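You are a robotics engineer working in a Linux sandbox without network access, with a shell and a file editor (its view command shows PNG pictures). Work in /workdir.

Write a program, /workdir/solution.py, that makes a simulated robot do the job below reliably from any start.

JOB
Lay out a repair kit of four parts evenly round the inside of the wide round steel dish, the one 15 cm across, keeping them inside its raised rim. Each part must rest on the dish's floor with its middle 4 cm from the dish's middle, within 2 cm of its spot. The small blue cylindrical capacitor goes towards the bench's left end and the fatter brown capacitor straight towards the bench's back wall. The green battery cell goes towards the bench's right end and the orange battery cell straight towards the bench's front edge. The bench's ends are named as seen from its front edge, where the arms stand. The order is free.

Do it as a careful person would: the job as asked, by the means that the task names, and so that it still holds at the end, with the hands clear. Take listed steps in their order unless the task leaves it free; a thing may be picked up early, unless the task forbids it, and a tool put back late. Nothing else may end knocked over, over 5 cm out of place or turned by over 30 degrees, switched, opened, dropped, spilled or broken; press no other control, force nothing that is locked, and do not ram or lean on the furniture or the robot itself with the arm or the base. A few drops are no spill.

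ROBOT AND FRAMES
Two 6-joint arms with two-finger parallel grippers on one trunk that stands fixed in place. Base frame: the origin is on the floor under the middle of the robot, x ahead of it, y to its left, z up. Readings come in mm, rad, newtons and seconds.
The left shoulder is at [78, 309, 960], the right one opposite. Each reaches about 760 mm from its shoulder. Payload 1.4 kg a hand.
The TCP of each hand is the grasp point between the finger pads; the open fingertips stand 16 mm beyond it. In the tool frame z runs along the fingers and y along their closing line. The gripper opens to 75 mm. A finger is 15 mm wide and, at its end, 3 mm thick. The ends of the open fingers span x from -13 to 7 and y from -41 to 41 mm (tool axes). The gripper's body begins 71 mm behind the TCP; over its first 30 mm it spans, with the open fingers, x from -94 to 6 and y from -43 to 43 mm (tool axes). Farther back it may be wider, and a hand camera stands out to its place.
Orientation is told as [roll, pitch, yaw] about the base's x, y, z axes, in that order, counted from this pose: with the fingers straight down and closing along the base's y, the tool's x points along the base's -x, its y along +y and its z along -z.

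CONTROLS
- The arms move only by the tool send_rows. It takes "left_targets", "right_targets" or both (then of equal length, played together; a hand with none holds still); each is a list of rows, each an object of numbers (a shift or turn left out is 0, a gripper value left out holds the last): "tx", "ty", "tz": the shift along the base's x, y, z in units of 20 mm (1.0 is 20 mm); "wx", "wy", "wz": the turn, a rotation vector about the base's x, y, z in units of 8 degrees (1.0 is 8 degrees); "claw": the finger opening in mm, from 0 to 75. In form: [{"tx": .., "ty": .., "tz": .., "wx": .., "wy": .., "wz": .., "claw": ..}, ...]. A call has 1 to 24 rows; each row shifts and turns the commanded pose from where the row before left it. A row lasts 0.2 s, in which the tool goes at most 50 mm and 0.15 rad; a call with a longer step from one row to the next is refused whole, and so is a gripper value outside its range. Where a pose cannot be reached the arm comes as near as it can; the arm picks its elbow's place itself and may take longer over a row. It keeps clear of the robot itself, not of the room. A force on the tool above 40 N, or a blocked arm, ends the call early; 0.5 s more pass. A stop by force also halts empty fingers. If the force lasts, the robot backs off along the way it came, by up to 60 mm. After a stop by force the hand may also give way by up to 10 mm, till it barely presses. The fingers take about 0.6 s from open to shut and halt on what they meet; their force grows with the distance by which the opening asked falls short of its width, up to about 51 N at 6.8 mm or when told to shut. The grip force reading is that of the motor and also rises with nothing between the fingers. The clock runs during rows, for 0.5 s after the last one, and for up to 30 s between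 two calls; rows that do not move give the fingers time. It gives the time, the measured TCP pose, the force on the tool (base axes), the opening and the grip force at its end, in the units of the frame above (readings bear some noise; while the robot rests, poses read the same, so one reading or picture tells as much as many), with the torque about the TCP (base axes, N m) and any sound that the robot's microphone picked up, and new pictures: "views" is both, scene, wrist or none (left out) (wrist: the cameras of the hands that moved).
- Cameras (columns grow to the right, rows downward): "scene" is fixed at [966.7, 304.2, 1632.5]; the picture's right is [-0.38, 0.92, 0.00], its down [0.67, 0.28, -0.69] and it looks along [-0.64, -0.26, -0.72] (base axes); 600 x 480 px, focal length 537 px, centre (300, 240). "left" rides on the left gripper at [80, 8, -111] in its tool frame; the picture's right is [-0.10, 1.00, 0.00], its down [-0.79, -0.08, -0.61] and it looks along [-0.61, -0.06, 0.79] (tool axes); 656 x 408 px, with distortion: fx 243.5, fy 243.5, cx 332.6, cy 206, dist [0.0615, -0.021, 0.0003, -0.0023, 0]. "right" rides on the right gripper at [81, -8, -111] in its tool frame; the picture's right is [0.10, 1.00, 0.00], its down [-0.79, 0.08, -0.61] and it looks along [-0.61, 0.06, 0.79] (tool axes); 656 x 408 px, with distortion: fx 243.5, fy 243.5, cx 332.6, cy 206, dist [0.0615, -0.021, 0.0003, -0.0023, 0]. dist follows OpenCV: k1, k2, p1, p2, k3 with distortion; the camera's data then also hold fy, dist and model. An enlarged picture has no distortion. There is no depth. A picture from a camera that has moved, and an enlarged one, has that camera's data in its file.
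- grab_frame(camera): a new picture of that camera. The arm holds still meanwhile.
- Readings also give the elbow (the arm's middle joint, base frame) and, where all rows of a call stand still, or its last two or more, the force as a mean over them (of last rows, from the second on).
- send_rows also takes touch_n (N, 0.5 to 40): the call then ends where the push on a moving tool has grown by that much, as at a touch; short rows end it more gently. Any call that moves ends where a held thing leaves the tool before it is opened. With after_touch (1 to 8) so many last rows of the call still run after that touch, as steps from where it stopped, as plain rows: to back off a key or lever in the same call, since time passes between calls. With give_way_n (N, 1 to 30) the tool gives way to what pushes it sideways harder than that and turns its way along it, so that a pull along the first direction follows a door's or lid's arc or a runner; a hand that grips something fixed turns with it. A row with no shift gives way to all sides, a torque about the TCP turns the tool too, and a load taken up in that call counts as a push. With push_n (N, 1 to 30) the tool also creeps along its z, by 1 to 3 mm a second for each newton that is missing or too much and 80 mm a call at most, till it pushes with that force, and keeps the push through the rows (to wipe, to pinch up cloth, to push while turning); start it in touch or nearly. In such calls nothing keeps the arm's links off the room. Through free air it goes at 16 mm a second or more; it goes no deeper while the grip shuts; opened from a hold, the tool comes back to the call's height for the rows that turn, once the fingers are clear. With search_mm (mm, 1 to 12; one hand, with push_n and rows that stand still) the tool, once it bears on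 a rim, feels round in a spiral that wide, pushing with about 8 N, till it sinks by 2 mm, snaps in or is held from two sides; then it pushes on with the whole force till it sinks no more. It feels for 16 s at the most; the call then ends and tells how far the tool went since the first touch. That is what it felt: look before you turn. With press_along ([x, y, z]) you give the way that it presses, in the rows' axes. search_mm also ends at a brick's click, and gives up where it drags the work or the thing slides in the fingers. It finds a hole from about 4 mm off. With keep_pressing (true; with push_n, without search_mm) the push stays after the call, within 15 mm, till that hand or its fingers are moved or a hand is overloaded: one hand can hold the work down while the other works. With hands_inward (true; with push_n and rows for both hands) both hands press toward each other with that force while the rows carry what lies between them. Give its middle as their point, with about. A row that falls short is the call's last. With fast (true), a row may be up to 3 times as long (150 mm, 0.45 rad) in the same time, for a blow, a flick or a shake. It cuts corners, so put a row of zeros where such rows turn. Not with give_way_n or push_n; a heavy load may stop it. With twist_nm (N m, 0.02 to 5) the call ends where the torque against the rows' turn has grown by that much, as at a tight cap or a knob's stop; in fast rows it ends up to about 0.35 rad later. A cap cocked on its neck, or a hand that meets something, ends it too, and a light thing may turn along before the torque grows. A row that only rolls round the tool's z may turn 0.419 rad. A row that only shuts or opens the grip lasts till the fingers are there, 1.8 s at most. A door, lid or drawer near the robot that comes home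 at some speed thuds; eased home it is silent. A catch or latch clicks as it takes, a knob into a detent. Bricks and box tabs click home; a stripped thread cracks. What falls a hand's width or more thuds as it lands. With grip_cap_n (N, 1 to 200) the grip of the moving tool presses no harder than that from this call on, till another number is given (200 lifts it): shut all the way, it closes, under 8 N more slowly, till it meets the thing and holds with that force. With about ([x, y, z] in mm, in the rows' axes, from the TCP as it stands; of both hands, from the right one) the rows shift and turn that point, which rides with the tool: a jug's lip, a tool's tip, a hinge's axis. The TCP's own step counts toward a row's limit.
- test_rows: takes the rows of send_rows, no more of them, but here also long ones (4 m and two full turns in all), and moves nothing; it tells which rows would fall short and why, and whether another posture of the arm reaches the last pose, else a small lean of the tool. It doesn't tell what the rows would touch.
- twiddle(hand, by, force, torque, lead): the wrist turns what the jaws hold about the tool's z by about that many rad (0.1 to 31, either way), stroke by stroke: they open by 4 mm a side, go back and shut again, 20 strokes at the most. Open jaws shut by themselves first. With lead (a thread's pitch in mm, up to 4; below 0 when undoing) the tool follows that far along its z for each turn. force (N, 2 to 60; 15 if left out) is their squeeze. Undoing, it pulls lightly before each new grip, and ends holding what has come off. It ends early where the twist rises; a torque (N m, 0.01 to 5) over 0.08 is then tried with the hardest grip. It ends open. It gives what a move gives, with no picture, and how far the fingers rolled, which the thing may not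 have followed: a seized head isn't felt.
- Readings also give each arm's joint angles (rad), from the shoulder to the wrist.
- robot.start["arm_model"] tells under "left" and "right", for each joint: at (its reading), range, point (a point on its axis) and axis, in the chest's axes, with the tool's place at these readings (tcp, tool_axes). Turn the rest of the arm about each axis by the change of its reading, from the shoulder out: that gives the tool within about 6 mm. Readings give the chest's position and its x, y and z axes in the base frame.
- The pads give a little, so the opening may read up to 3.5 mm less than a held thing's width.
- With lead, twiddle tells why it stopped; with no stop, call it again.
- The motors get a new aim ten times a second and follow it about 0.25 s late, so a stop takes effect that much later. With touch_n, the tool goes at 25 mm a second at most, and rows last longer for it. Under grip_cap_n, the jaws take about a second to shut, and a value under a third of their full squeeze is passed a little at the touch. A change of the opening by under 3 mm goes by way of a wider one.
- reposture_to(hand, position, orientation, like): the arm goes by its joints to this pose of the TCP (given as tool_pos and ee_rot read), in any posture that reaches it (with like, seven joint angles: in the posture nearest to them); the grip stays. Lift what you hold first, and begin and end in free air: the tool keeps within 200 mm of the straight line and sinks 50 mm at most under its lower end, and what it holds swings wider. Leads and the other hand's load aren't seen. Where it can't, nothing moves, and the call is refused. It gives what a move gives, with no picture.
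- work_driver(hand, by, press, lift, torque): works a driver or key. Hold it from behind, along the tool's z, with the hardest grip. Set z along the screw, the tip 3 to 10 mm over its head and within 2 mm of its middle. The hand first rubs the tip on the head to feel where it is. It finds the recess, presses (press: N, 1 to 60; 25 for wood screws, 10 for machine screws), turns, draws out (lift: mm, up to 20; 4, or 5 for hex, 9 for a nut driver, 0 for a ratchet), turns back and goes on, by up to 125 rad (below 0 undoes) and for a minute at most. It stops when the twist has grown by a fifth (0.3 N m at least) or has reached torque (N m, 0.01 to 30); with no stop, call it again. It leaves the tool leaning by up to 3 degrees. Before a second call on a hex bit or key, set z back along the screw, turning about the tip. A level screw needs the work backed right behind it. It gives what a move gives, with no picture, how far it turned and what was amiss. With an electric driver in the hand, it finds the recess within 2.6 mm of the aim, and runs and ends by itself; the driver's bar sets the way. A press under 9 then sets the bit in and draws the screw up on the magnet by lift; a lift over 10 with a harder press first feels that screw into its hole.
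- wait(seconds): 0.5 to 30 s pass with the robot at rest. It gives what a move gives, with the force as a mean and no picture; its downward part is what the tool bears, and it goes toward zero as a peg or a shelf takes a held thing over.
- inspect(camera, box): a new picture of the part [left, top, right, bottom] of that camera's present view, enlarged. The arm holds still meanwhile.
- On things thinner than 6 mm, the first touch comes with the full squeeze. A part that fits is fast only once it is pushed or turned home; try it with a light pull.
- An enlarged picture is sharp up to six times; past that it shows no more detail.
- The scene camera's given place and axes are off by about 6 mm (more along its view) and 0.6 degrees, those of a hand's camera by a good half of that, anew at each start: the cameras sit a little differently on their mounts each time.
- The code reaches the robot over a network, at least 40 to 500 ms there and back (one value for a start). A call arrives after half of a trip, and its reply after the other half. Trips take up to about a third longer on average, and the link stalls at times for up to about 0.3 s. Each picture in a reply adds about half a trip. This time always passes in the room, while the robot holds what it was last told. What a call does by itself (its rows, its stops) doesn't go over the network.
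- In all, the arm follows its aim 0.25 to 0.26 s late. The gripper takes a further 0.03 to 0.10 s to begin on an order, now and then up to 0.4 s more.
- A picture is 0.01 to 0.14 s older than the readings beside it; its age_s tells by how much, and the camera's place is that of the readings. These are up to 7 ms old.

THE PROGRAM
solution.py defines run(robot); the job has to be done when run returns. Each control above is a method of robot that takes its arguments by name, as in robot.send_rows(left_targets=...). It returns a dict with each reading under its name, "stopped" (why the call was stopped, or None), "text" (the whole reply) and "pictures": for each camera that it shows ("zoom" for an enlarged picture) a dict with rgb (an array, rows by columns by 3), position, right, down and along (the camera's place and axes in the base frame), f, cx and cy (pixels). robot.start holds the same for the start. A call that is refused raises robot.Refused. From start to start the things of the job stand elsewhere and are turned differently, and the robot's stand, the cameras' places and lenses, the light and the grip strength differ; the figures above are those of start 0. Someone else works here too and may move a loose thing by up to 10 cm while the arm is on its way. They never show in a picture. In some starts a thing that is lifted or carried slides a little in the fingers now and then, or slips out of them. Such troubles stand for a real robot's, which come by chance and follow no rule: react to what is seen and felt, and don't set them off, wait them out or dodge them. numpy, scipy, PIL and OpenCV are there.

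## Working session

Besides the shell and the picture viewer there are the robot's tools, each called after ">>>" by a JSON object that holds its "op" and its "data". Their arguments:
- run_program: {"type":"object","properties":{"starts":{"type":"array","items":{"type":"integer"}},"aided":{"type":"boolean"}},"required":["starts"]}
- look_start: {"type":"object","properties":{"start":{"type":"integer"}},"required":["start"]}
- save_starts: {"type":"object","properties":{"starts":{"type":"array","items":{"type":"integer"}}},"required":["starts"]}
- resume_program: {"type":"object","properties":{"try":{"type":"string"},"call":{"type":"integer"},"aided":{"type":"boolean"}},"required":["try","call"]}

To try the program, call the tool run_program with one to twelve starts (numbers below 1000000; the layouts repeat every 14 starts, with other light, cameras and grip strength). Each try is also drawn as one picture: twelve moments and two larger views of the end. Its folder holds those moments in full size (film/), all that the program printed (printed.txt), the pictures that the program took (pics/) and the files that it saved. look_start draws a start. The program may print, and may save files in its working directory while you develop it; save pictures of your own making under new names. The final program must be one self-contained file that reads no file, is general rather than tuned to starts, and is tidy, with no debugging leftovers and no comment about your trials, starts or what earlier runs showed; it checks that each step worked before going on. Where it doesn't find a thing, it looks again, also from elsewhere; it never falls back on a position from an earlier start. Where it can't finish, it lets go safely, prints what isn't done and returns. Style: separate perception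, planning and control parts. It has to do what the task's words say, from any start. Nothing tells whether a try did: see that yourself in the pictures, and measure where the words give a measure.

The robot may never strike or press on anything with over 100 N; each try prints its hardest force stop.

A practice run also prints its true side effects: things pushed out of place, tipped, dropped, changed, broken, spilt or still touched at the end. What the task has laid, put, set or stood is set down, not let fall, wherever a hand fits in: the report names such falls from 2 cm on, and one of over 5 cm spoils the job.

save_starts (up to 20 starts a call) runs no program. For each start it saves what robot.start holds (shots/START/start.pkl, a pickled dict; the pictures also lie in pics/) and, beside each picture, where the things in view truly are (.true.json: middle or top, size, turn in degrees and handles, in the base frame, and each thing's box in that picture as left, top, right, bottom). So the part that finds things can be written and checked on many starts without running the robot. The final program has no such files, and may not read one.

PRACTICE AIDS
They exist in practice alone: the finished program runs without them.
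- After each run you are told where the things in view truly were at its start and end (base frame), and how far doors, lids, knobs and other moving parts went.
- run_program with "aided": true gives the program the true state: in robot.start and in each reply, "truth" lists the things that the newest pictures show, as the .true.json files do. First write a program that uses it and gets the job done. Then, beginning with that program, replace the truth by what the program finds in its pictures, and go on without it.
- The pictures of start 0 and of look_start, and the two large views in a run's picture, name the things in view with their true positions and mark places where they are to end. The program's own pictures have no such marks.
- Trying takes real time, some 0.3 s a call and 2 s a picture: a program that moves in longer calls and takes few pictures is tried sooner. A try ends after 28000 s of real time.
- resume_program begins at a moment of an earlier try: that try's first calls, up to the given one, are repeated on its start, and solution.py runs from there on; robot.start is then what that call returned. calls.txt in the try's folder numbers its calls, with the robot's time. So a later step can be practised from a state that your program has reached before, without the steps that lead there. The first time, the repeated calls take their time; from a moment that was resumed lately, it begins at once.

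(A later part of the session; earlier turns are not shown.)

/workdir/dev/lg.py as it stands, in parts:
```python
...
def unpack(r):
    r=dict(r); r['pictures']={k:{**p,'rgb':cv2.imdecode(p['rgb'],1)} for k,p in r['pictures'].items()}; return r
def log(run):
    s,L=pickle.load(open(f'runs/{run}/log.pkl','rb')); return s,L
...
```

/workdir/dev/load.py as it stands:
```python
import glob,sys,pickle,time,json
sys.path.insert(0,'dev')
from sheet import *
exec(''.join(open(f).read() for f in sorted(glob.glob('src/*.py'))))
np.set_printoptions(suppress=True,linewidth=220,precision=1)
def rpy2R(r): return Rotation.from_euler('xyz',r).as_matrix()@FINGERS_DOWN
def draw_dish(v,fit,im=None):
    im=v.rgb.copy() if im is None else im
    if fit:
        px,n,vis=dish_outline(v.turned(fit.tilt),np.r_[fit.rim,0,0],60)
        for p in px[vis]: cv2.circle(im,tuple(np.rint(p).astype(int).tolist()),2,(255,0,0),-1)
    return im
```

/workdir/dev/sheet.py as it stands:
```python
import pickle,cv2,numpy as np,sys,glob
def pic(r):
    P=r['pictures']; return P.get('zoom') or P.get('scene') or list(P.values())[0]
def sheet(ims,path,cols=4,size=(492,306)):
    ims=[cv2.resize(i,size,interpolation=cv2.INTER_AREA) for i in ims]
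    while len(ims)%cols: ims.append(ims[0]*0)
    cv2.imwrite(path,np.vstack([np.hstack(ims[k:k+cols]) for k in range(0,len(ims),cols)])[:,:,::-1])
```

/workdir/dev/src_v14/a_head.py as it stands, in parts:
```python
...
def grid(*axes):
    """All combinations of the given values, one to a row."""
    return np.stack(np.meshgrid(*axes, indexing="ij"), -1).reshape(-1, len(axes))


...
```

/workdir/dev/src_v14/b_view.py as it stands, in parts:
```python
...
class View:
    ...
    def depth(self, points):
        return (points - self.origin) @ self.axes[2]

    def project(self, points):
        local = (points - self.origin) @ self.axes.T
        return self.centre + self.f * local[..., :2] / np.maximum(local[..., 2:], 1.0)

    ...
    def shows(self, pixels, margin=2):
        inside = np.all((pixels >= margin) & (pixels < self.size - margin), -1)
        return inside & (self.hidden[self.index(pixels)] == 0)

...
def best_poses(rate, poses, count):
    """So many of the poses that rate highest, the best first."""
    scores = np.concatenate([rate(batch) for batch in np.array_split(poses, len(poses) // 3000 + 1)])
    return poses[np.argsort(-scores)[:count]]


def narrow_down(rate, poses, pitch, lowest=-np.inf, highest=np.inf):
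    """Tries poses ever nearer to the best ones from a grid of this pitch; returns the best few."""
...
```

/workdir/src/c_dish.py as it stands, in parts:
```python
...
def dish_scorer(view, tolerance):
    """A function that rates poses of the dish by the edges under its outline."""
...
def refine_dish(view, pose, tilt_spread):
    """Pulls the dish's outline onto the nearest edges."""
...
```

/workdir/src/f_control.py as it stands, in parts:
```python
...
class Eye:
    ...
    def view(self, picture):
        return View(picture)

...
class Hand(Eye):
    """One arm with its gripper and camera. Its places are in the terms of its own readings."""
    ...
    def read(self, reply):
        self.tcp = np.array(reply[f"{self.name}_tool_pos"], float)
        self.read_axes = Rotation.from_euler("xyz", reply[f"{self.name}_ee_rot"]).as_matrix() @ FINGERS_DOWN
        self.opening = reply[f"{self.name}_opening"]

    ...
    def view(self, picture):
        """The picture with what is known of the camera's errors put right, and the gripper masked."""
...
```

```bash
cd /workdir && cat src/f_control.py
```

```text
# ---------------------------------------------------------------------------
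# Control
# ---------------------------------------------------------------------------

ROW_SHIFT, ROW_TURN, ROWS_PER_CALL = 20.0, np.radians(8), 24
GRIP_FORCE = 25.0
HOVER = 65.0             # how far above a part the hand takes its first look
DEEPEST = 24.0           # how far below its likely height a floor is felt for
HIGHEST = 9.0            # how far above its likely height a floor may be met
LOOK_OPENING = 60.0
ARM_ERROR = 25.0         # how far from its known place the arm's own errors can make a part appear
PLAY_DRIFT = 3.5         # how far the joints' play draws a rising hand towards its arm's foot, a pressing one away

# Ever wider searches for the dish with a hand's camera: how far aside, up or down, and tilted in degrees.
DISH_SEARCHES = ((25.0, 16.0, 8.1), (45.0, 56.0, 8.1), (130.0, 32.0, 4.1))
DISH_MOVED = 40.0        # a dish that a hand sees farther than this from its known place has been moved


class Trouble(Exception):
    """A step didn't work out."""


class Stuck(Trouble):
    """There is no step left to try."""


class Dropped(Trouble):
    """A part left the fingers before they opened."""

    def __init__(self, kind):
        super().__init__(f"the {kind.name} slipped out of the fingers")
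        self.kind = kind


def eased(count):
    """The shares of a way at the end of each of so many rows, with a gentle start and stop."""
    return (1 - np.cos(np.linspace(0, np.pi, count + 1)[1:])) / 2


class Eye:
    """A camera, and what can be found with it."""

    def __init__(self, robot, name):
        self.robot, self.name = robot, name
        self.frame = View(robot.start["pictures"][name])

    def view(self, picture):
        return View(picture)

    def look(self):
        return self.view(self.robot.grab_frame(camera=self.name)["pictures"][self.name])

    def zoom(self, point, width):
        """An enlarged picture about this many mm wide round a point."""
        frame = self.frame
        half = frame.size / 2 * np.clip(width * frame.f / max(frame.depth(point), 1.0) / frame.size[0], 0.1, 0.9)
        middle = np.clip(frame.project(point), half, frame.size - half)
        box = np.r_[middle - half, middle + half].astype(int).tolist()
        return self.view(self.robot.inspect(camera=self.name, box=box)["pictures"]["zoom"])

    def check_part(self, kind, place):
        """The part if a close look shows it at about this place, or None."""
        return recognise_part(self.zoom(place, 130.0), kind, place)

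    def find_part(self, view, kind, rim, near, radius, expected=()):
        """Looks closely where a part is expected and at its likeliest sightings in a wide picture; or None."""
        fits = []
        for place in [*expected, *sightings(view, kind, rim, near, radius)[:4]]:
            fits += filter(None, [self.check_part(kind, place)])
            if fits and fits[-1].match > 1.35:
                break
        return max(fits, key=lambda part: part.match, default=None)


class Hand(Eye):
    """One arm with its gripper and camera. Its places are in the terms of its own readings."""

    def __init__(self, robot, side):
        super().__init__(robot, side)
        self.reach = Reach(robot.start, side)
        self.forget_calibration()
        self.bench_lift = None    # from the scene camera's height of the bench to this arm's, once it has been felt
        self.held = None
        self.read(robot.start)
        self.mount = np.vstack([self.frame.origin - self.tcp, self.frame.axes]) @ self.read_axes
        self.aim, self.aim_axes = self.tcp, self.read_axes    # the commanded pose, which the soft joints trail

    def forget_calibration(self):
        self.tilt = np.eye(3)              # turns the orientation that is read into the true one, about the base's axes
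        self.twist = np.eye(3)             # the like about the tool's z
        self.levelled = -UP                # the tool's z when the tilt was measured
        self.camera_shift = np.zeros(3)    # from the camera's given place to its true one, tool frame
        self.offset = np.zeros(3)          # from the scene camera's places to this arm's
        self.calibrated = False

    def read(self, reply):
        self.tcp = np.array(reply[f"{self.name}_tool_pos"], float)
        self.read_axes = Rotation.from_euler("xyz", reply[f"{self.name}_ee_rot"]).as_matrix() @ FINGERS_DOWN
        self.opening = reply[f"{self.name}_opening"]

    @property
    def axes(self):
        return self.tilt @ self.read_axes @ self.twist

    @property
    def bench_offset(self):
        return self.offset if self.bench_lift is None else np.r_[self.offset[:2], self.bench_lift]

    def as_read(self, axes):
        return self.tilt.T @ axes @ self.twist.T

    def lowest(self):
        """The height of the lower fingertip."""
        return np.min(self.tcp[2] + finger_edges(self.opening, [0.0]) @ self.axes[2])

    def margin(self, tcp, axes):
        return self.reach.margin(tcp, self.as_read(axes))

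    def view(self, picture):
        """The picture with what is known of the camera's errors put right, and the gripper masked."""
        view = View(picture)
        view.origin, view.pivot = view.origin + self.read_axes @ self.camera_shift, self.tcp
        view = view.turned(turn_between(self.read_axes, self.axes))
        for side, outer in zip((-1, 1), finger_edges(self.opening, [0, 78])):
            inner = outer * [1, 0, 1] + [0, side * self.opening / 2, 0]
            view.hide(self.tcp + np.vstack([outer, inner]).reshape(-1, 3) @ self.axes.T)
        view.hide(self.tcp + grid([-94, 10], [-65, 65], [-100, -62]) @ self.axes.T)
        return view

    def look(self):
        """A picture taken once the hand hangs still: a joint can sink through its play unseen by the readings."""
        view = super().look()
        for _ in range(4):
            self.read(self.robot.wait(seconds=1.0))
            earlier, view = view, super().look()
            if stands_still(earlier, view):
                break
        return view

    def zoom(self, point, width):
        camera = self.mount @ self.axes.T
        self.frame.origin, self.frame.axes = self.tcp + camera[0], camera[1:]
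        return super().zoom(point, width)

    def calibrate_camera(self):
        """Finds the camera's true place by the open fingers; tells whether they stood out clearly."""
        view = self.zoom(self.tcp + self.axes @ (TIP - 8 * UP), 110.0)
        shift, support = find_camera_shift(view, self.tcp, self.axes, self.opening)
        if support > 0.7:
            self.camera_shift = self.camera_shift + shift
        return support > 0.7

    def calibrate_twist(self, angle):
        """Takes in half of a measured turn of the hand about the vertical; the hand stays level."""
        roll = 0.5 * angle / self.axes[2, 2]
        self.twist = self.twist @ turn(roll * UP)
        self.tilt = turn(-roll * self.levelled * [1, 1, 0]) @ self.tilt

    def find_dish(self, guess):
        """The middle of the dish's rim, or None. The dish stands level, which also gives the hand's true tilt."""
        view = self.look()
        if self.held:
            spine = self.tcp + self.held.spine(2)[0] @ self.axes.T
            view.hide((spine[:, None] + grid([-8, 8], [-8, 8], [-8, 8])).reshape(-1, 3))
        best = None
        for aside, height, degrees in DISH_SEARCHES if self.calibrated else DISH_SEARCHES[1:]:
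            fit = find_dish(view, guess, (aside, aside, height), np.radians(degrees))
            if fit and fit.support > (best.support + 0.04 if best else FAIR_SUPPORT):
                best = fit
            if best and best.support > SURE_SUPPORT:
                break
        if not best:
            return None
        self.tilt, self.levelled = turn(best.tilt) @ self.tilt, self.axes[:, 2]
        return best.rim

    def send(self, path, opening=None, still=0, **options):
        """Leads the aim through poses, each a row's time after the last or as soon as a row's limits allow."""
        rows = []
        for aim, axes in path:
            shift, swing = aim - self.aim, turn_between(self.aim_axes, axes)
            count = int(max(np.linalg.norm(shift) / 45, np.linalg.norm(swing) / 0.145)) + 1
            values = np.r_[shift / ROW_SHIFT, swing / ROW_TURN] / count
            rows += [dict(zip(("tx", "ty", "tz", "wx", "wy", "wz"), values.tolist())) for _ in range(count)]
            self.aim, self.aim_axes = aim, axes
        rows += [{"tx": 0.0} for _ in range(still)]
        if opening is not None:
            rows[0]["claw"] = float(opening)
        for first in range(0, len(rows), ROWS_PER_CALL):
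            reply = self.robot.send_rows(**{f"{self.name}_targets": rows[first:first + ROWS_PER_CALL]}, **options)
            self.read(reply)
            lost = self.held and self.opening < 2 * self.held.kind.radius - 6
            if reply["stopped"] or lost and first + ROWS_PER_CALL < len(rows):
                self.aim, self.aim_axes = self.tcp, self.read_axes
            if lost:
                kind, self.held = self.held.kind, None
                raise Dropped(kind)
            if reply["stopped"]:
                raise Trouble(f"the {self.name} arm was stopped ({reply['stopped']})")

    def within_reach(self, tcp, axes):
        """The nearest place towards the arm's foot at which the hand can have this orientation."""
        places = tcp + np.outer(np.arange(0, 200, 4), heading(self.reach.bearing(tcp)))
        margins = self.margin(places, np.repeat(axes[None], len(places), 0))
        return places[np.argmax(np.minimum(margins, 4.0))]

    def travel(self, tcp, axes, opening=None, pace=35.0):
        """Goes smoothly through free air, turning the way round that the wrist allows."""
        lag = np.clip(self.aim - self.tcp, -20.0, 20.0)
        if np.linalg.norm(tcp - self.tcp) > 40:
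            lag = UP * max(lag[2], 0.0)    # only the sag lasts through a long way
        ends, poses = np.array([self.aim, tcp + lag]), np.array([self.tilt @ self.aim_axes @ self.twist, axes])
        bearings = np.arctan2(poses[:, 1, 1], poses[:, 0, 1]) + np.pi / 2
        rolls = wrap(bearings - [self.reach.bearing(end) for end in ends])
        first, last = turn(-np.outer(bearings, UP)) @ poses
        swing = turn_between(first, last)
        angle = abs(rolls[1] - rolls[0]) + np.linalg.norm(swing)
        count = int(1.4 * max(np.linalg.norm(ends[1] - ends[0]) / pace, angle / 0.14)) + 2
        path = []
        for share in eased(count):
            place = ends[0] + share * (ends[1] - ends[0])
            bearing = self.reach.bearing(place) + rolls[0] + share * (rolls[1] - rolls[0])
            pose = turn(bearing * UP) @ turn(share * swing) @ first
            path.append((self.within_reach(place, pose), self.as_read(pose)))
        self.send(path, opening)

    def overlook(self, point, swing=0.0, height=90.0):
        """Goes to where the camera has a free view of a point from above."""
        bearing = self.reach.bearing(point) + swing
        self.travel(point + UP * height + 30 * heading(bearing), hand_axes(bearing, 0.0, np.radians(20)), LOOK_OPENING)

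    def hover(self, grasp):
        """Goes over a grasp, drawn back so that the part is well inside the camera's picture."""
        self.travel(grasp.above(HOVER) + 15 * unit(grasp.axes[:, 0] * [1, 1, 0]), grasp.axes, grasp.opening)

    def park(self, far=False):
        """Takes the hand up and to its own side, out of the scene camera's way."""
        outward = np.sign(self.reach.foot[1]) * np.radians(85 if far else 40)
        place = self.reach.foot * [1, 1, 0] + 215 * heading(outward) + UP * (BENCH_Z + 165)
        if np.linalg.norm(place - self.tcp) > 25:
            self.travel(place, hand_axes(outward + np.pi, 0.0, np.radians(10)))

    def nudge(self, shift, swing=np.zeros(3), opening=None, pace=8.0):
        """Moves the aim a short way, slowly enough for the arm not to overshoot."""
        count = int(max(np.linalg.norm(shift) / pace, np.linalg.norm(swing) / 0.04)) + 2
        self.send([(self.aim + share * shift, turn(share * swing) @ self.aim_axes) for share in eased(count)], opening)

    def lift_off(self):
        """Draws the fingers straight out from among the things on the floor."""
        start = Pose(self.tcp, self.axes)
        drift = PLAY_DRIFT * heading(self.reach.bearing(self.tcp))
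        for _ in range(3):
            height, aside = self.off_line(start)
            if height > 13:
                return
            self.nudge(start.above(20 - height) - start.tcp + 0.5 * aside - drift)
            drift = 0.0

    def rise(self, height):
        """Draws the hand back in its fingers' plane until it has risen to this height."""
        for _ in range(4):
            if self.tcp[2] > height - 3:
                return
            place = Pose(self.aim, self.axes).above(height + 3 - self.tcp[2])
            self.nudge(self.within_reach(place, self.axes) - self.aim, pace=12.0)

    def off_line(self, pose):
        """The hand's height over a pose, and the level way from it to the pose's approach."""
        height = self.tcp[2] - pose.tcp[2]
        return height, pose.above(height) - self.tcp

    def lower(self, pose, opening=None):
        """Turns to a pose and sinks to where its straight approach begins."""
        height, aside = self.off_line(pose)
        sink = pose.above(min(APPROACH, height)) - pose.above(height)
        self.nudge(aside + sink, turn_between(self.axes, pose.axes), opening)

    def touch_down(self, pose, leeway):
        """Sinks along a pose's approach, keeping within leeway to either side, until the hand stops following.

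        Returns how far above the pose that is, and how far the aim is beyond it.
        """
        pressed, delays = -6.0, 0    # an arm that has just risen is slow to follow
        for _ in range(34):
            height, aside = self.off_line(pose)
            if pressed >= (7.5 if height < 8 else 14.0) or height < -DEEPEST:
                break
            step = np.clip(height - 13, 3.0, 7.0)
            if 12 < height < 24 and abs(aside @ self.axes[:, 1]) > leeway and delays < 5:
                step, delays = 0.0, delays + 1
            self.nudge(pose.above(-step) - pose.tcp + 0.6 * aside * (height > 8 and np.linalg.norm(aside) > 1.5))
            sunk = max(height - self.off_line(pose)[0], 0.0)
            pressed = pressed + step - sunk if sunk < 0.35 * max(step, 3.0) else 0.0
        return self.off_line(pose)[0], pressed

    def grip(self, held):
        """Shuts the fingers on a part and checks that they stopped at its width."""
        self.send([], 0.0, still=4, grip_cap_n=GRIP_FORCE)
        if not -4.5 < self.opening - 2 * held.kind.radius < 1.0:
            trouble = Trouble(f"the fingers shut to {self.opening:.1f} mm, which isn't the {held.kind.name}'s width")
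            self.release(max(self.opening, 2 * held.kind.radius))
            raise trouble
        self.held = held

    def release(self, width):
        """Opens just wide enough to free a thing of this width, a little at a time."""
        self.held = None
        for play in (RELEASE_PLAY / 3, RELEASE_PLAY):
            self.send([], min(width + play, 75.0), still=2)

    def lay(self, pose, highest):
        """Sets the held part down at a pose and returns it as it lies; it must touch below this height over it."""
        kind, drift = self.held.kind, PLAY_DRIFT * heading(self.reach.bearing(pose.tcp))
        pose = replace(pose, tcp=pose.tcp + drift)
        self.lower(pose)
        pose = pose.turned_to(self.axes)
        height, pressed = self.touch_down(pose, 3.0)
        self.nudge(pose.above(pressed) - pose.tcp)
        if not -DEEPEST < height < highest:
            raise Trouble(f"the {kind.name} came to rest {height:.0f} mm off the height where it was to lie")
        self.release(2 * kind.radius)
        self.lift_off()
        return pose.part().shifted(-drift)
```

```bash
cd /workdir && cat src/g_job.py; cat dev/an44.py; cat dev/an46.py
```

```text
# ---------------------------------------------------------------------------
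# The job
# ---------------------------------------------------------------------------

class Job:
    """Survey, choose a part, move it, and survey again until all four lie on their spots."""

    ROUNDS = 26
    DEAD_ENDS = 3

    def __init__(self, robot):
        self.robot = robot
        self.scene = Eye(robot, "scene")
        self.hands = [Hand(robot, "left"), Hand(robot, "right")]
        self.layout = None           # in the scene camera's terms
        self.dish_checks = 2         # how often a hand's camera has looked into the dish since anything happened there
        self.fallen = set()          # parts that have fallen and are to be set down properly wherever they lie
        self.attempts = Counter()    # by hand and kind
        self.layings = Counter()     # by kind
        self.troubles = []           # those since a part was last laid in the dish
        self.taken_from = None       # the pose at which the held part was picked up

    def run(self):
        for _ in range(self.ROUNDS):
            if self.attempt(self.work_round):
                print("All four parts lie on their spots.")
                return
            if sum(isinstance(trouble, Stuck) for trouble in self.troubles) >= self.DEAD_ENDS:
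                break
        self.give_up()

    def work_round(self):
        """Tells whether the job is done, and else takes it a step on."""
        self.free_hands()
        self.survey()
        if not self.waiting() and self.dish_checks < 2:
            self.inspect_dish(self.nearer_hand())
            self.survey()
        if not self.waiting():
            return True
        self.next_step()
        return False

    def waiting(self):
        return [kind for kind in KIT if not self.is_done(kind)]

    def is_done(self, kind):
        """A part is laid anew if it misses its spot by much; one that keeps doing so is given more leeway."""
        if self.layout is None or kind in self.fallen:
            return False
        leeway = np.interp(self.layings[kind], [1, 3], [12.0, 16.0])
        return self.layout.miss(kind) <= leeway and self.layout.overlap(kind) < 4

    def nearer_hand(self):
        return min(self.hands, key=lambda hand: np.linalg.norm(hand.reach.foot - self.layout.rim))

    def other_hand(self, hand):
        return self.hands[hand is self.hands[0]]

    def clear_height(self, hand):
        """A height of the TCP at which the fingers and what they hold pass over the dish."""
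        rim = self.layout.rim[2] + hand.offset[2] if self.layout else BENCH_Z + RIM_HEIGHT
        return rim + CARRY_OVER_RIM + TIP[2] + 4

    # Looking

    def park(self, far=False):
        for hand in self.hands:
            hand.park(far)

    def survey(self):
        """Brings the layout up to date: the bench from the scene camera, the dish's inside from a hand's."""
        self.park()
        view = self.scene.look()
        rim = self.scene_dish(view)
        if rim is None:
            self.park(far=True)
            view = self.scene.look()
            rim = self.scene_dish(view)
        self.move_dish(self.search_dish() if rim is None else rim)
        laid = self.layout.laid()
        for kind in KIT:
            if kind not in laid:
                self.note_from_scene(view, kind)
        if not self.dish_checks:
            self.inspect_dish(self.nearer_hand())
            self.park()
            view = self.scene.look()
            for kind in laid.keys() - self.layout.parts.keys():
                self.note_from_scene(view, kind)

    def scene_dish(self, view):
        """The middle of the dish's rim as the scene camera shows it, or None."""
        middle = np.array([np.mean(WORK_X), np.mean(WORK_Y), BENCH_Z + RIM_HEIGHT])
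        searches = [(self.layout.rim, (15.0, 15.0, 10.0))] if self.layout else []
        for guess, spread in searches + [(middle, (np.ptp(WORK_X) / 2, np.ptp(WORK_Y) / 2, BENCH_Z_SPREAD))]:
            fit = find_dish(view, guess, spread, 0.0)
            fit = fit and find_dish(self.scene.zoom(fit.rim, 230.0), fit.rim, (12.0, 12.0, 20.0), 0.0)
            if fit and fit.support > FAIR_SUPPORT:
                return fit.rim
        return None

    def move_dish(self, rim):
        """Puts the dish at this place in the layout, with what lies in it."""
        self.layout = self.layout or Layout(rim, {})
        shift, laid = rim - self.layout.rim, self.layout.laid()
        if laid and np.linalg.norm(shift[:2]) > 6:
            self.dish_checks = 0
        self.layout.rim, self.layout.front = rim, min(self.layout.front, rim[0] - SPOT_RADIUS)
        self.layout.parts.update({kind: part.shifted(shift) for kind, part in laid.items()})

    def note_from_scene(self, view, kind):
        part = self.scene.find_part(view, kind, self.layout.rim, self.layout.rim, 900.0)
        if part:
            self.layout.parts[kind] = part
            self.layout.front = min(self.layout.front, part.centre[0])

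    def vantages(self):
        """Takes each hand over its half of the bench, yielding it and the point that it looks at."""
        for hand in self.hands:
            for x, y in ((490.0, 70.0), (490.0, 260.0), (490.0, 450.0)):
                point = np.array([x, y * np.sign(hand.reach.foot[1]), BENCH_Z])
                hand.overlook(point - 85 * heading(0.0), height=150.0)
                yield hand, point
            hand.park()

    def search_dish(self):
        for hand, point in self.vantages():
            rim = hand.find_dish(point + UP * RIM_HEIGHT)
            if rim is not None:
                self.park()
                return rim - hand.offset
        raise Stuck("no camera finds the dish")

    def search_parts(self, kinds):
        """Looks for parts from elsewhere: with the arms farther aside, and then with the hands' cameras."""
        self.park(far=True)
        view = self.scene.look()
        for kind in kinds:
            self.note_from_scene(view, kind)
        if self.layout.parts.keys() & kinds:
            return
        for hand, point in self.vantages():
            view = hand.look()
            for kind in kinds:
                part = hand.find_part(view, kind, self.layout.rim + hand.offset, point, 260.0)
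                if part:
                    self.layout.parts[kind] = part.shifted(-hand.offset)
                    return
        self.dish_checks = 0
        raise Stuck("no camera finds the " + " or the ".join(kind.name for kind in kinds))

    def dish_views(self, hand):
        """Looks at the dish with a hand's camera from one side after another, yielding where it is seen.

        After each setback it begins from another side.
        """
        swings = np.roll([0.0, 0.6, -0.6], len(self.troubles))
        for swing in swings:
            hand.overlook(self.layout.rim + hand.offset, swing)
            sharp = hand.calibrated or hand.calibrate_camera()
            rim = hand.find_dish(self.layout.rim + hand.offset)
            if rim is None:
                continue
            shift = rim - hand.offset - self.layout.rim
            if np.linalg.norm(shift[:2]) > DISH_MOVED:
                self.move_dish(self.layout.rim + shift * [1, 1, 0])
            hand.offset, hand.calibrated = rim - self.layout.rim, sharp or swing == swings[-1]
            yield rim

    def calibrate(self, hand):
        """Measures a hand's tilt and offset on the dish, and its camera's place on its fingers."""
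        hand.forget_calibration()
        if not any(hand.calibrated for _ in self.dish_views(hand)):
            raise Trouble(f"the {hand.name} hand's camera doesn't find the dish")

    def inspect_dish(self, hand):
        """Finds what lies in the dish with a hand's camera. What should be there and isn't seen is forgotten."""
        found, looked = {}, False
        for rim in self.dish_views(hand):
            view, looked = hand.look(), True
            expected = self.layout.shifted(hand.offset).laid()
            for kind in KIT:
                if kind in found or kind in self.layout.parts and kind not in expected:
                    continue
                last = expected.get(kind)
                part = hand.find_part(view, kind, rim, rim, RIM_INNER_RADIUS, [last.centre] if last else [])
                if part and last and last.tail_sure and part.lies_like(last, 20.0, 0.6):
                    part = part.facing_like(last)
                if part:
                    found[kind] = part.shifted(-hand.offset)
            if found.keys() >= expected.keys():
                break
        if not looked:
            raise Trouble(f"the {hand.name} hand's camera doesn't find the dish")
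        for kind in self.layout.laid():
            del self.layout.parts[kind]
        self.layout.parts.update(found)
        self.dish_checks += 1

    # Moving parts

    def next_step(self):
        """Moves the part that is easiest to move; cells roll at a jolt, so they go last. Else it looks for a part."""
        options = []
        for hand in self.hands:
            layout = self.layout.shifted(hand.offset)
            for kind in layout.parts.keys() & self.waiting():
                plan = plan_transfer(hand, layout, layout.parts[kind])
                if plan:
                    options.append((plan.cost + 20 * (not kind.leads) + 8 * self.attempts[hand, kind], hand, kind))
        unseen = [kind for kind in self.waiting() if kind not in self.layout.parts]
        if options:
            _, hand, kind = min(options, key=lambda option: option[0])
            self.attempts[hand, kind] += 1
            self.transfer(hand, kind)
        elif unseen:
            self.search_parts(unseen)
        else:
            self.dish_checks = 0
            raise Stuck("no hand can get at the " + " or the ".join(kind.name for kind in self.waiting()))

    def transfer(self, hand, kind):
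        if self.troubles or not hand.calibrated:
            self.calibrate(hand)
        plan = self.approach(hand, kind)
        self.pick(hand, plan.grasp)
        if plan.direct:
            self.place(hand)
            self.inspect_dish(hand)
        else:
            self.set_aside(hand)

    def approach(self, hand, kind):
        """Hovers over the part until the hand's camera shows it where the plan has it; returns the plan."""
        inside = kind in self.layout.laid()
        layout = self.layout.shifted(hand.offset if inside else hand.bench_offset)
        del self.layout.parts[kind]
        if inside:
            self.dish_checks = 0
        for attempt in range(4):
            plan = plan_transfer(hand, layout, layout.parts[kind], hand.axes if attempt else None)
            if not plan:
                raise Trouble(f"the {hand.name} hand has no way to take the {kind.name}")
            hand.hover(plan.grasp)
            if inside:
                layout = self.find_dish_again(hand, layout)
            part = layout.parts[kind]
            seen = hand.find_part(hand.look(), kind, layout.rim, part.centre, 160.0, [part.centre])
            if seen and not attempt and not inside and seen.lies_like(part, ARM_ERROR, 0.22):
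                hand.calibrate_twist(-seen.turn_from(part.axis))
                seen = hand.check_part(kind, seen.centre)
            if not seen:
                raise Trouble(f"the {hand.name} hand's camera doesn't find the {kind.name}")
            if not inside and (hand.bench_lift is None or seen.nearer[2] > 0):
                seen, layout = seen.shifted(seen.nearer), layout.shifted(UP * seen.nearer)
                part = layout.parts[kind]
            if seen.lies_like(part, ARM_ERROR, 0.3):
                seen = seen if seen.tail_sure and not inside else seen.facing_like(part)
                # On the bench so small a difference is the arm's own error, which holds for the neighbours too.
                layout = layout.shifted((seen.centre - part.centre) * (not inside))
                grasp = plan_grasp(hand, layout, seen, plan.side * np.sign(seen.axis @ part.axis), plan.lean)
                if grasp.cost < plan.grasp.cost + 6:
                    return replace(plan, grasp=grasp)
            layout.parts[kind] = seen
        raise Trouble(f"the {kind.name} isn't twice in the same place")

    def find_dish_again(self, hand, layout):
        """The layout shifted to where the hand's camera now shows the dish."""
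        rim = hand.find_dish(layout.rim)
        if rim is None:
            raise Trouble(f"the {hand.name} hand's camera doesn't find the dish")
        return layout.shifted(rim - layout.rim)

    def line_up(self, hand, grasp, felt):
        """Brings the open fingers just over the part; returns the grasp as a close look corrects it.

        Once the floor has been felt, the look from down there has told best where the part lies lengthwise.
        """
        kind = grasp.held.kind
        for _ in range(3):
            hand.lower(grasp, grasp.opening)
            planned = grasp.part()
            seen = hand.check_part(kind, planned.centre)
            if not seen or not seen.lies_like(planned, ARM_ERROR, 0.3):
                raise Trouble(f"the {kind.name} isn't under the fingers any more")
            if felt:
                seen = seen.shifted(seen.axis * ((planned.centre - seen.centre) @ seen.axis))
            grasp = grasp.aimed_at(seen)
            aside = hand.off_line(grasp)[1]
            if np.linalg.norm(aside) < 8 and np.linalg.norm(turn_between(hand.axes, grasp.axes)) < 0.07:
                break
        return grasp.turned_to(hand.axes)

    def pick(self, hand, grasp):
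        """Feels for the floor on both sides of the part, and grips it once it is seen between the fingertips."""
        kind = grasp.held.kind
        for attempt in range(3):
            grasp = self.line_up(hand, grasp, felt=attempt > 0)
            planned, sight = grasp.part(), hand.frame.origin - grasp.part().centre
            room = grasp.opening / 2 - kind.radius - abs(grasp.held.centre[1])
            hand.touch_down(grasp, max(0.5 * room, 1.5))
            if not in_dish(hand.tcp, self.layout.rim + hand.offset):
                hand.bench_lift = hand.lowest() - (self.layout.rim[2] - RIM_HEIGHT)
            height = hand.lowest() + kind.radius - planned.centre[2]
            if not -DEEPEST < height < HIGHEST:
                raise Trouble(f"the fingers came to rest {height:.0f} mm off the height of the {kind.name}")
            # The part lies where the camera's line of sight met the floor that the fingers have now felt.
            expected = planned.shifted(sight * height / sight[2])
            seen = hand.check_part(kind, expected.centre)
            grasp = grasp.aimed_at(seen if seen and seen.lies_like(expected, 14.0, 0.3) else expected)
            along = (grasp.tcp - hand.tcp) @ planned.axis
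            if abs(along) < 6.5:
                break
            hand.lift_off()
        else:
            raise Trouble(f"the fingers don't come down beside the {kind.name}")
        hand.grip(grasp.gripped(along))
        self.fallen.discard(kind)
        self.taken_from = replace(grasp, tcp=hand.tcp, held=hand.held)
        hand.lift_off()

    def place(self, hand):
        kind, carry = hand.held.kind, FLOOR_DEPTH + CARRY_OVER_RIM
        layout = self.layout.shifted(hand.offset)
        placing = plan_placing(hand, layout, hand.held)
        hand.rise(self.clear_height(hand))
        self.dish_checks = 0
        for _ in range(4):
            if not np.isfinite(placing.cost):
                raise Trouble(f"the {hand.name} hand has no way to lay the {kind.name} on its spot")
            hand.travel(placing.above(carry), placing.axes, pace=25.0)
            layout = self.find_dish_again(hand, layout)
            placing = plan_placing(hand, layout, hand.held, hand.axes)
            if (np.isfinite(placing.cost) and np.linalg.norm(hand.off_line(placing)[1]) < 14
                    and np.linalg.norm(turn_between(hand.axes, placing.axes)) < 0.2):
                break
        else:
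            raise Trouble(f"the {hand.name} hand doesn't get over the {kind.name}'s spot")
        highest = HIGHEST + 2.0 * min(len(self.troubles), 3)    # setbacks cast doubt on the likely height itself
        self.layout.parts[kind] = hand.lay(placing, highest).shifted(self.layout.rim - layout.rim)
        self.layings[kind] += 1
        self.troubles.clear()
        if np.linalg.norm(layout.rim - hand.offset - self.layout.rim) > DISH_MOVED:
            self.move_dish(layout.rim - hand.offset)
        hand.rise(self.clear_height(hand) + 10)

    def set_aside(self, hand, highest=HIGHEST):
        """Lays the held part on a bare place of the bench."""
        kind, bench = hand.held.kind, self.layout.rim[2] - RIM_HEIGHT
        hand.rise(self.clear_height(hand))
        places = grid(self.layout.front + np.arange(30, 200, 25), np.arange(-400, 401, 25), [bench])
        offset = hand.bench_offset
        places, layout = bare_places(self.scene.look(), places, 45.0) + offset, self.layout.shifted(offset)
        pose = len(places) and plan_setting_aside(hand, self.other_hand(hand), layout, hand.held, places)
        if not pose or not np.isfinite(pose.cost):
            pose = self.taken_from
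        hand.travel(pose.above(RIM_HEIGHT + CARRY_OVER_RIM), pose.axes, pace=25.0)
        self.layout.parts[kind] = hand.lay(pose, highest).shifted(-offset)
        hand.rise(self.clear_height(hand))

    # When things go wrong

    def attempt(self, step):
        """The result of a step, or None if it ran into trouble."""
        try:
            return step()
        except (Trouble, self.robot.Refused) as trouble:
            print(f"Setback: {trouble}.")
            self.troubles.append(trouble)
            if isinstance(trouble, Dropped):
                self.fallen.add(trouble.kind)
                self.dish_checks = 0
            return None

    def free_hands(self):
        """Leaves both hands empty and clear of things."""
        for hand in self.hands:
            if hand.held:
                self.set_aside(hand, HIGHEST if len(self.troubles) < 3 else np.inf)
            if hand.tcp[2] < self.clear_height(hand) - 25:
                hand.lift_off()
            hand.rise(self.clear_height(hand))
        return True

    def give_up(self):
        if any(self.attempt(self.free_hands) for _ in range(4)):
            self.attempt(self.survey)
        for kind in self.waiting():
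            miss = self.layout.miss(kind) if self.layout else np.inf
            state = f"isn't set down properly, {miss:.0f} mm from its spot" if miss < np.inf else "isn't found"
            print(f"Not done: the {kind.name} {state}.")


def run(robot):
    Job(robot).run()
exec(open('dev/lg.py').read().split("if __name__")[0])
cv2.setNumThreads(1)
D=pickle.load(open('data/dishviews.pk','rb')); part=int(sys.argv[1]); starts={}
res=[]
for n,d in list(enumerate(D))[part::2]:
    if not (n%4<2 or int(d['run'].split('start')[1])%14==12): continue
    if d['run'] not in starts: starts={d['run']:unpack(log(d['run'])[0])}
    class R: start=starts[d['run']]
    h=Hand(R,d['side']); h.read(d['reply']); h.camera_shift=d['shift']
    v=h.view({**d['pic'],'rgb':cv2.imdecode(d['pic']['rgb'],1)})
    rim=d['rim'] if (d['run'],d['call'])!=('021_start132284',141) else np.array([512.9,101.2,906.6])
    err=np.random.default_rng(n).uniform(-1,1,3)*[30,30,45]; row=[n,d['run'],d['call'],d['support'],err]
    for sp,ts in (((25,25,32),8.1),((45,45,56),8.1)):
        t=time.time(); f=find_dish(v,rim+err,sp,np.radians(ts))
        row+=[(np.linalg.norm(f.rim-rim) if f else 999,f.support if f else 0,time.time()-t)]
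    res.append(row)
pickle.dump(res,open(f'data/an44_{part}.p','wb'))
exec(open('dev/lg.py').read().split("if __name__")[0])
s,L=log('023_start854754'); s=unpack(s)
class R: start=s
h=Hand(R,'right'); h.read(L[171][2]); h.camera_shift=np.array([.2,-4.2,-2.4]); v=h.view(unpack(L[172][2])['pictures']['right']); ims=[]
g=np.array([516.5,83,872.])
for guess,spread,ts in ((g,(45,45,56),8.1),(g,(130,130,32),4.1),(g,(45,45,56),12.1),(np.array([515,101,897.]),(15,15,15),8.1),(np.array([515,101,897.]),(15,15,15),12.1),(g,(25,25,32),8.1)):
    f=find_dish(v,guess,spread,np.radians(ts)); print(f.rim,np.degrees(f.tilt),f.support); ims.append(draw_dish(v,f))
sheet([i[0:260,130:530] for i in ims],'dev/a.png',cols=3,size=(656,426))
```

```bash
cd /workdir && cat dev/lg.py | head -70; cat dev/ed.py; nproc; cat dev/hook.py
```

```text
exec(open('dev/load.py').read())
def unpack(r):
    r=dict(r); r['pictures']={k:{**p,'rgb':cv2.imdecode(p['rgb'],1)} for k,p in r['pictures'].items()}; return r
def log(run):
    s,L=pickle.load(open(f'runs/{run}/log.pkl','rb')); return s,L
def rows(run,a,b):
    s,L=log(run); last={}
    for i,(n,kw,r) in enumerate(L,1):
        if n!='send_rows': 
            if a<=i<=b: print(i,n,kw)
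            continue
        side='left' if 'left_targets' in kw else 'right'; R=kw[side+'_targets']
        d=np.array([sum(x.get(k,0) for x in R) for k in('tx','ty','tz','wx','wy','wz')])*[20,20,20,8,8,8]
        p=np.array(r[side+'_tool_pos']); 
        if a<=i<=b: print(i,'t',r['time_s'],side[0],len(R),'cmd',d,'moved',p-last.get(side,p),'at',p,'F',r[side+'_force'],'o',r[side+'_opening'],r[side+'_gripper_force'],np.round(r[side+'_joint angles'],3).tolist() if len(sys.argv)>5 else '',r['stopped'] or '')
        last[side]=p
def pics(run,idx,cols=3):
    s,L=log(run); ims=[]
    for i in idx:
        im=pic(unpack(L[i-1][2]))['rgb'].copy(); cv2.putText(im,str(i),(5,25),0,0.8,(255,255,0),2); ims.append(im)
    sheet(ims,'dev/a.png',cols=cols,size=(656,408) if cols<=3 else (492,306))
if __name__=='__main__':
    if sys.argv[1]=='rows': rows(sys.argv[2],int(sys.argv[3]),int(sys.argv[4]))
    else: pics(sys.argv[2],[int(x) for x in sys.argv[3:]],3 if len(sys.argv)<13 else 4)
def sub(f,a,b):
    f='/workdir/src/'+f; s=open(f).read(); assert s.count(a)==1,(f,a,s.count(a)); open(f,'w').write(s.replace(a,b))
2


# ---- development hooks ----
import pickle as _pickle, traceback as _tb, time as _time
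np.set_printoptions(suppress=True, linewidth=220, precision=1)
_LOG, _OUT, _T = [], [], [0.0]
def _note(*a): _OUT.append('%d t%.0f ' % (len(_LOG), _T[0]) + ' '.join(str(x) for x in a))
def _pack(r):
    r = dict(r); r['pictures'] = {k: {**p, 'rgb': cv2.imencode('.png', np.ascontiguousarray(p['rgb']))[1]} for k, p in (r.get('pictures') or {}).items()}
    return r
class _Rec:
    def __init__(s, robot):
        s._r = robot; s.start = robot.start; s.Refused = robot.Refused
    def __getattr__(s, name):
        def call(**kw):
            r = getattr(s._r, name)(**kw); _LOG.append((name, kw, _pack(r))); _T[0] = r.get('time_s', _T[0])
            if r.get('stopped'): _note('STOPPED', r['stopped'])
            for line in r['text'].splitlines():
                if 'sound' in line or 'heard' in line or 'short' in line: _note('TEXT', line[:200])
            return r
        return call
def _fmt(x):
    if isinstance(x, Part): return '<%s %s ax%s m%.2f %d>' % (x.kind.name[:3], x.centre, np.round(x.axis, 2).tolist(), x.match, x.tail_sure)
    if isinstance(x, DishFit): return '<dish %s tilt%s s%.2f>' % (x.rim, np.degrees(x.tilt), x.support)
    if isinstance(x, Pose): return '<pose %s %s o%.0f c%.1f>' % (x.tcp, _ang(x.axes), x.opening, x.cost)
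    if isinstance(x, Transfer): return '<side %d lean %.0f %s %s>' % (x.side, np.degrees(x.lean), x.direct, _fmt(x.grasp))
    if isinstance(x, (float, np.floating)): return '%.2f' % x
    if isinstance(x, tuple): return ' '.join(map(_fmt, x))
    return str(x)
def _ang(R):
    z, x, y = Rotation.from_matrix(R @ np.diag([1., -1, -1])).as_euler('ZXY', degrees=True); return np.array([z, x, y]).round()
def _trace(owner, name, extra=None):
    f = owner[name] if isinstance(owner, dict) else getattr(owner, name)
    def g(*a, **k):
        r = f(*a, **k); _note(name, _fmt(r) if r is not None else '', extra(*a) if extra else ''); return r
    if isinstance(owner, dict): owner[name] = g
    else: setattr(owner, name, g)
_hs = lambda h, *a: '| %s %s %s o%.1f' % (h.name, h.tcp, _ang(h.axes), h.opening)
for _n in ('find_dish', 'recognise_part', 'find_camera_shift'): _trace(globals(), _n)
for _n in ('travel', 'rise', 'lift_off', 'calibrate_twist', 'lower', 'touch_down', 'grip', 'release'): _trace(Hand, _n, _hs)
_trace(Job, 'approach')
for _n in ('survey', 'inspect_dish'): _trace(Job, _n, lambda j, *a: j.layout and ' '.join('%s %.0f' % (k.name[:3], j.layout.miss(k)) for k in KIT))
_attempt = Job.attempt
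def _att(j, step):
    n = len(j.troubles); r = _attempt(j, step)
    if r is None and j.troubles: _note('TROUBLE', j.troubles[-1])
    return r
Job.attempt = _att
_run = run
def run(robot):
    t0 = _time.process_time()
    try: _run(_Rec(robot))
    except Exception: _note(_tb.format_exc()); print(_tb.format_exc()[-400:])
    print('calls', len(_LOG), 'time', _T[0], 'cpu %.0f' % (_time.process_time() - t0))
    open('notes.txt', 'w').write('\n'.join(_OUT) + '\n')
    _pickle.dump((_pack(robot.start), _LOG), open('log.pkl', 'wb'))
```

```bash
cd /workdir && cat > dev/an47.py <<'EOF'
exec(open('dev/lg.py').read().split("if __name__")[0])
cv2.setNumThreads(1)
def find_dish2(view, guess, spread, tilt_spread, rounds=4):
    scale = view.f / np.linalg.norm(guess - view.origin)
    step = max(5.0, 3.0 / scale)
    pitch = np.array([step, step, 1.6 * step, np.radians(4), np.radians(4)])
    limits = np.r_[spread, tilt_spread, tilt_spread]
    middle = np.r_[guess, 0.0, 0.0]
    poses = middle + grid(*[p * np.arange(-(half // p), half // p + 1) for p, half in zip(pitch, limits)])
    poses = poses[(view.depth(poses[:, :3]) > 40) & view.shows(view.project(poses[:, :3]), margin=-60)]
    if not len(poses):
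        return []
    tolerance = int(np.clip(0.5 * step * scale, 2, 5))
    poses = best_poses(dish_scorer(view, tolerance), poses, 1000)
    rate, out = dish_scorer(view, (tolerance + 1) // 2), []
    for _ in range(rounds):
        if not len(poses): break
        best = narrow_down(rate, poses[:150], pitch, middle - limits, middle + limits)
        fits = [refine_dish(view, pose, max(tilt_spread, 1e-4)) for pose in best[::4]]
        out.append(max(filter(None, fits), key=lambda fit: fit.support, default=None))
        poses = poses[np.linalg.norm(poses[:, :3] - best[0, :3], axis=1) > 3 * step]
    return out
if __name__=='__main__' and sys.argv[1]=='one':
    s,L=log('023_start854754'); s=unpack(s)
    class R: start=s
    h=Hand(R,'right'); h.read(L[171][2]); h.camera_shift=np.array([.2,-4.2,-2.4]); v=h.view(unpack(L[172][2])['pictures']['right'])
    g=np.array([516.5,83,872.]); rim=np.array([515,101,897.])
    for k in range(12):
        e=np.random.default_rng(k).uniform(-1,1,3)*8*(k>0)
        t=time.time(); fs=find_dish2(v,g+e,(45,45,56),np.radians(8.1))
        print(k,[(np.round(f.rim).tolist(),round(f.support,2)) if f else None for f in fs],round(time.time()-t,1))
elif __name__=='__main__':
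    D=pickle.load(open('data/dishviews.pk','rb')); part=int(sys.argv[1]); starts={}; res=[]
    sel=[(n,d) for n,d in enumerate(D) if d['support']<0.84 or int(d['run'].split('start')[1])%14==12]
    print(len(sel))
    for n,d in sel[part::2]:
        if d['run'] not in starts: starts={d['run']:unpack(log(d['run'])[0])}
        class R: start=starts[d['run']]
        h=Hand(R,d['side']); h.read(d['reply']); h.camera_shift=d['shift']
        v=h.view({**d['pic'],'rgb':cv2.imdecode(d['pic']['rgb'],1)})
        rim=d['rim'] if (d['run'],d['call'])!=('021_start132284',141) else np.array([512.9,101.2,906.6])
        err=np.random.default_rng(n+1000).uniform(-1,1,3)*[30,30,45]
        fs=find_dish2(v,rim+err,(45,45,56),np.radians(8.1))
        res.append([n,d['run'],d['call'],d['support'],[(np.linalg.norm(f.rim-rim) if f else 999,f.support if f else 0) for f in fs]])
    pickle.dump(res,open(f'data/an47_{part}.p','wb'))
EOF
cat dev/load.py; OMP_NUM_THREADS=1 python dev/an47.py one
```

```text
import glob,sys,pickle,time,json
sys.path.insert(0,'dev')
from sheet import *
exec(''.join(open(f).read() for f in sorted(glob.glob('src/*.py'))))
np.set_printoptions(suppress=True,linewidth=220,precision=1)
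def rpy2R(r): return Rotation.from_euler('xyz',r).as_matrix()@FINGERS_DOWN
def draw_dish(v,fit,im=None):
    im=v.rgb.copy() if im is None else im
    if fit:
        px,n,vis=dish_outline(v.turned(fit.tilt),np.r_[fit.rim,0,0],60)
        for p in px[vis]: cv2.circle(im,tuple(np.rint(p).astype(int).tolist()),2,(255,0,0),-1)
    return im
0 [([512.0, 100.0, 907.0], np.float64(0.78)), ([529.0, 113.0, 883.0], np.float64(0.42)), ([530.0, 110.0, 893.0], np.float64(0.51)), ([510.0, 100.0, 909.0], np.float64(0.87))] 5.7
1 [([529.0, 113.0, 883.0], np.float64(0.44)), ([512.0, 100.0, 906.0], np.float64(0.82)), ([512.0, 100.0, 906.0], np.float64(0.85)), ([530.0, 110.0, 893.0], np.float64(0.48))] 4.7
2 [([512.0, 101.0, 907.0], np.float64(0.78)), ([512.0, 101.0, 907.0], np.float64(0.76)), ([512.0, 101.0, 907.0], np.float64(0.76)), ([512.0, 101.0, 907.0], np.float64(0.76))] 4.7
3 [([529.0, 113.0, 884.0], np.float64(0.43)), ([512.0, 100.0, 906.0], np.float64(0.83)), ([512.0, 100.0, 906.0], np.float64(0.83)), ([512.0, 100.0, 906.0], np.float64(0.83))] 4.8
4 [([529.0, 113.0, 883.0], np.float64(0.43)), ([529.0, 113.0, 882.0], np.float64(0.45)), ([530.0, 110.0, 893.0], np.float64(0.51)), ([530.0, 110.0, 893.0], np.float64(0.51))] 5.6
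5 [([510.0, 100.0, 908.0], np.float64(0.96)), ([512.0, 101.0, 907.0], np.float64(0.75)), ([512.0, 101.0, 907.0], np.float64(0.77)), ([512.0, 101.0, 907.0], np.float64(0.77))] 5.1
6 [([531.0, 110.0, 898.0], np.float64(0.67)), ([512.0, 101.0, 907.0], np.float64(0.78)), ([530.0, 110.0, 892.0], np.float64(0.5)), ([532.0, 110.0, 889.0], np.float64(0.45))] 5.6
7 [([529.0, 113.0, 882.0], np.float64(0.44)), ([512.0, 101.0, 907.0], np.float64(0.78)), ([530.0, 110.0, 893.0], np.float64(0.49)), ([535.0, 107.0, 874.0], np.float64(0.48))] 5.0
8 [([512.0, 101.0, 906.0], np.float64(0.74)), ([529.0, 112.0, 882.0], np.float64(0.41)), ([530.0, 110.0, 892.0], np.float64(0.47)), ([536.0, 107.0, 871.0], np.float64(0.46))] 5.3
9 [([530.0, 110.0, 893.0], np.float64(0.48)), ([531.0, 112.0, 880.0], np.float64(0.49)), ([512.0, 101.0, 906.0], np.float64(0.74)), ([530.0, 111.0, 894.0], np.float64(0.48))] 4.6
10 [([527.0, 110.0, 883.0], np.float64(0.46)), ([530.0, 110.0, 893.0], np.float64(0.49)), ([536.0, 107.0, 872.0], np.float64(0.47)), ([511.0, 100.0, 908.0], np.float64(0.81))] 4.9
11 [([514.0, 100.0, 902.0], np.float64(0.72)), ([510.0, 100.0, 908.0], np.float64(0.96)), ([515.0, 100.0, 901.0], np.float64(0.74)), ([531.0, 110.0, 898.0], np.float64(0.67))] 5.0
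```

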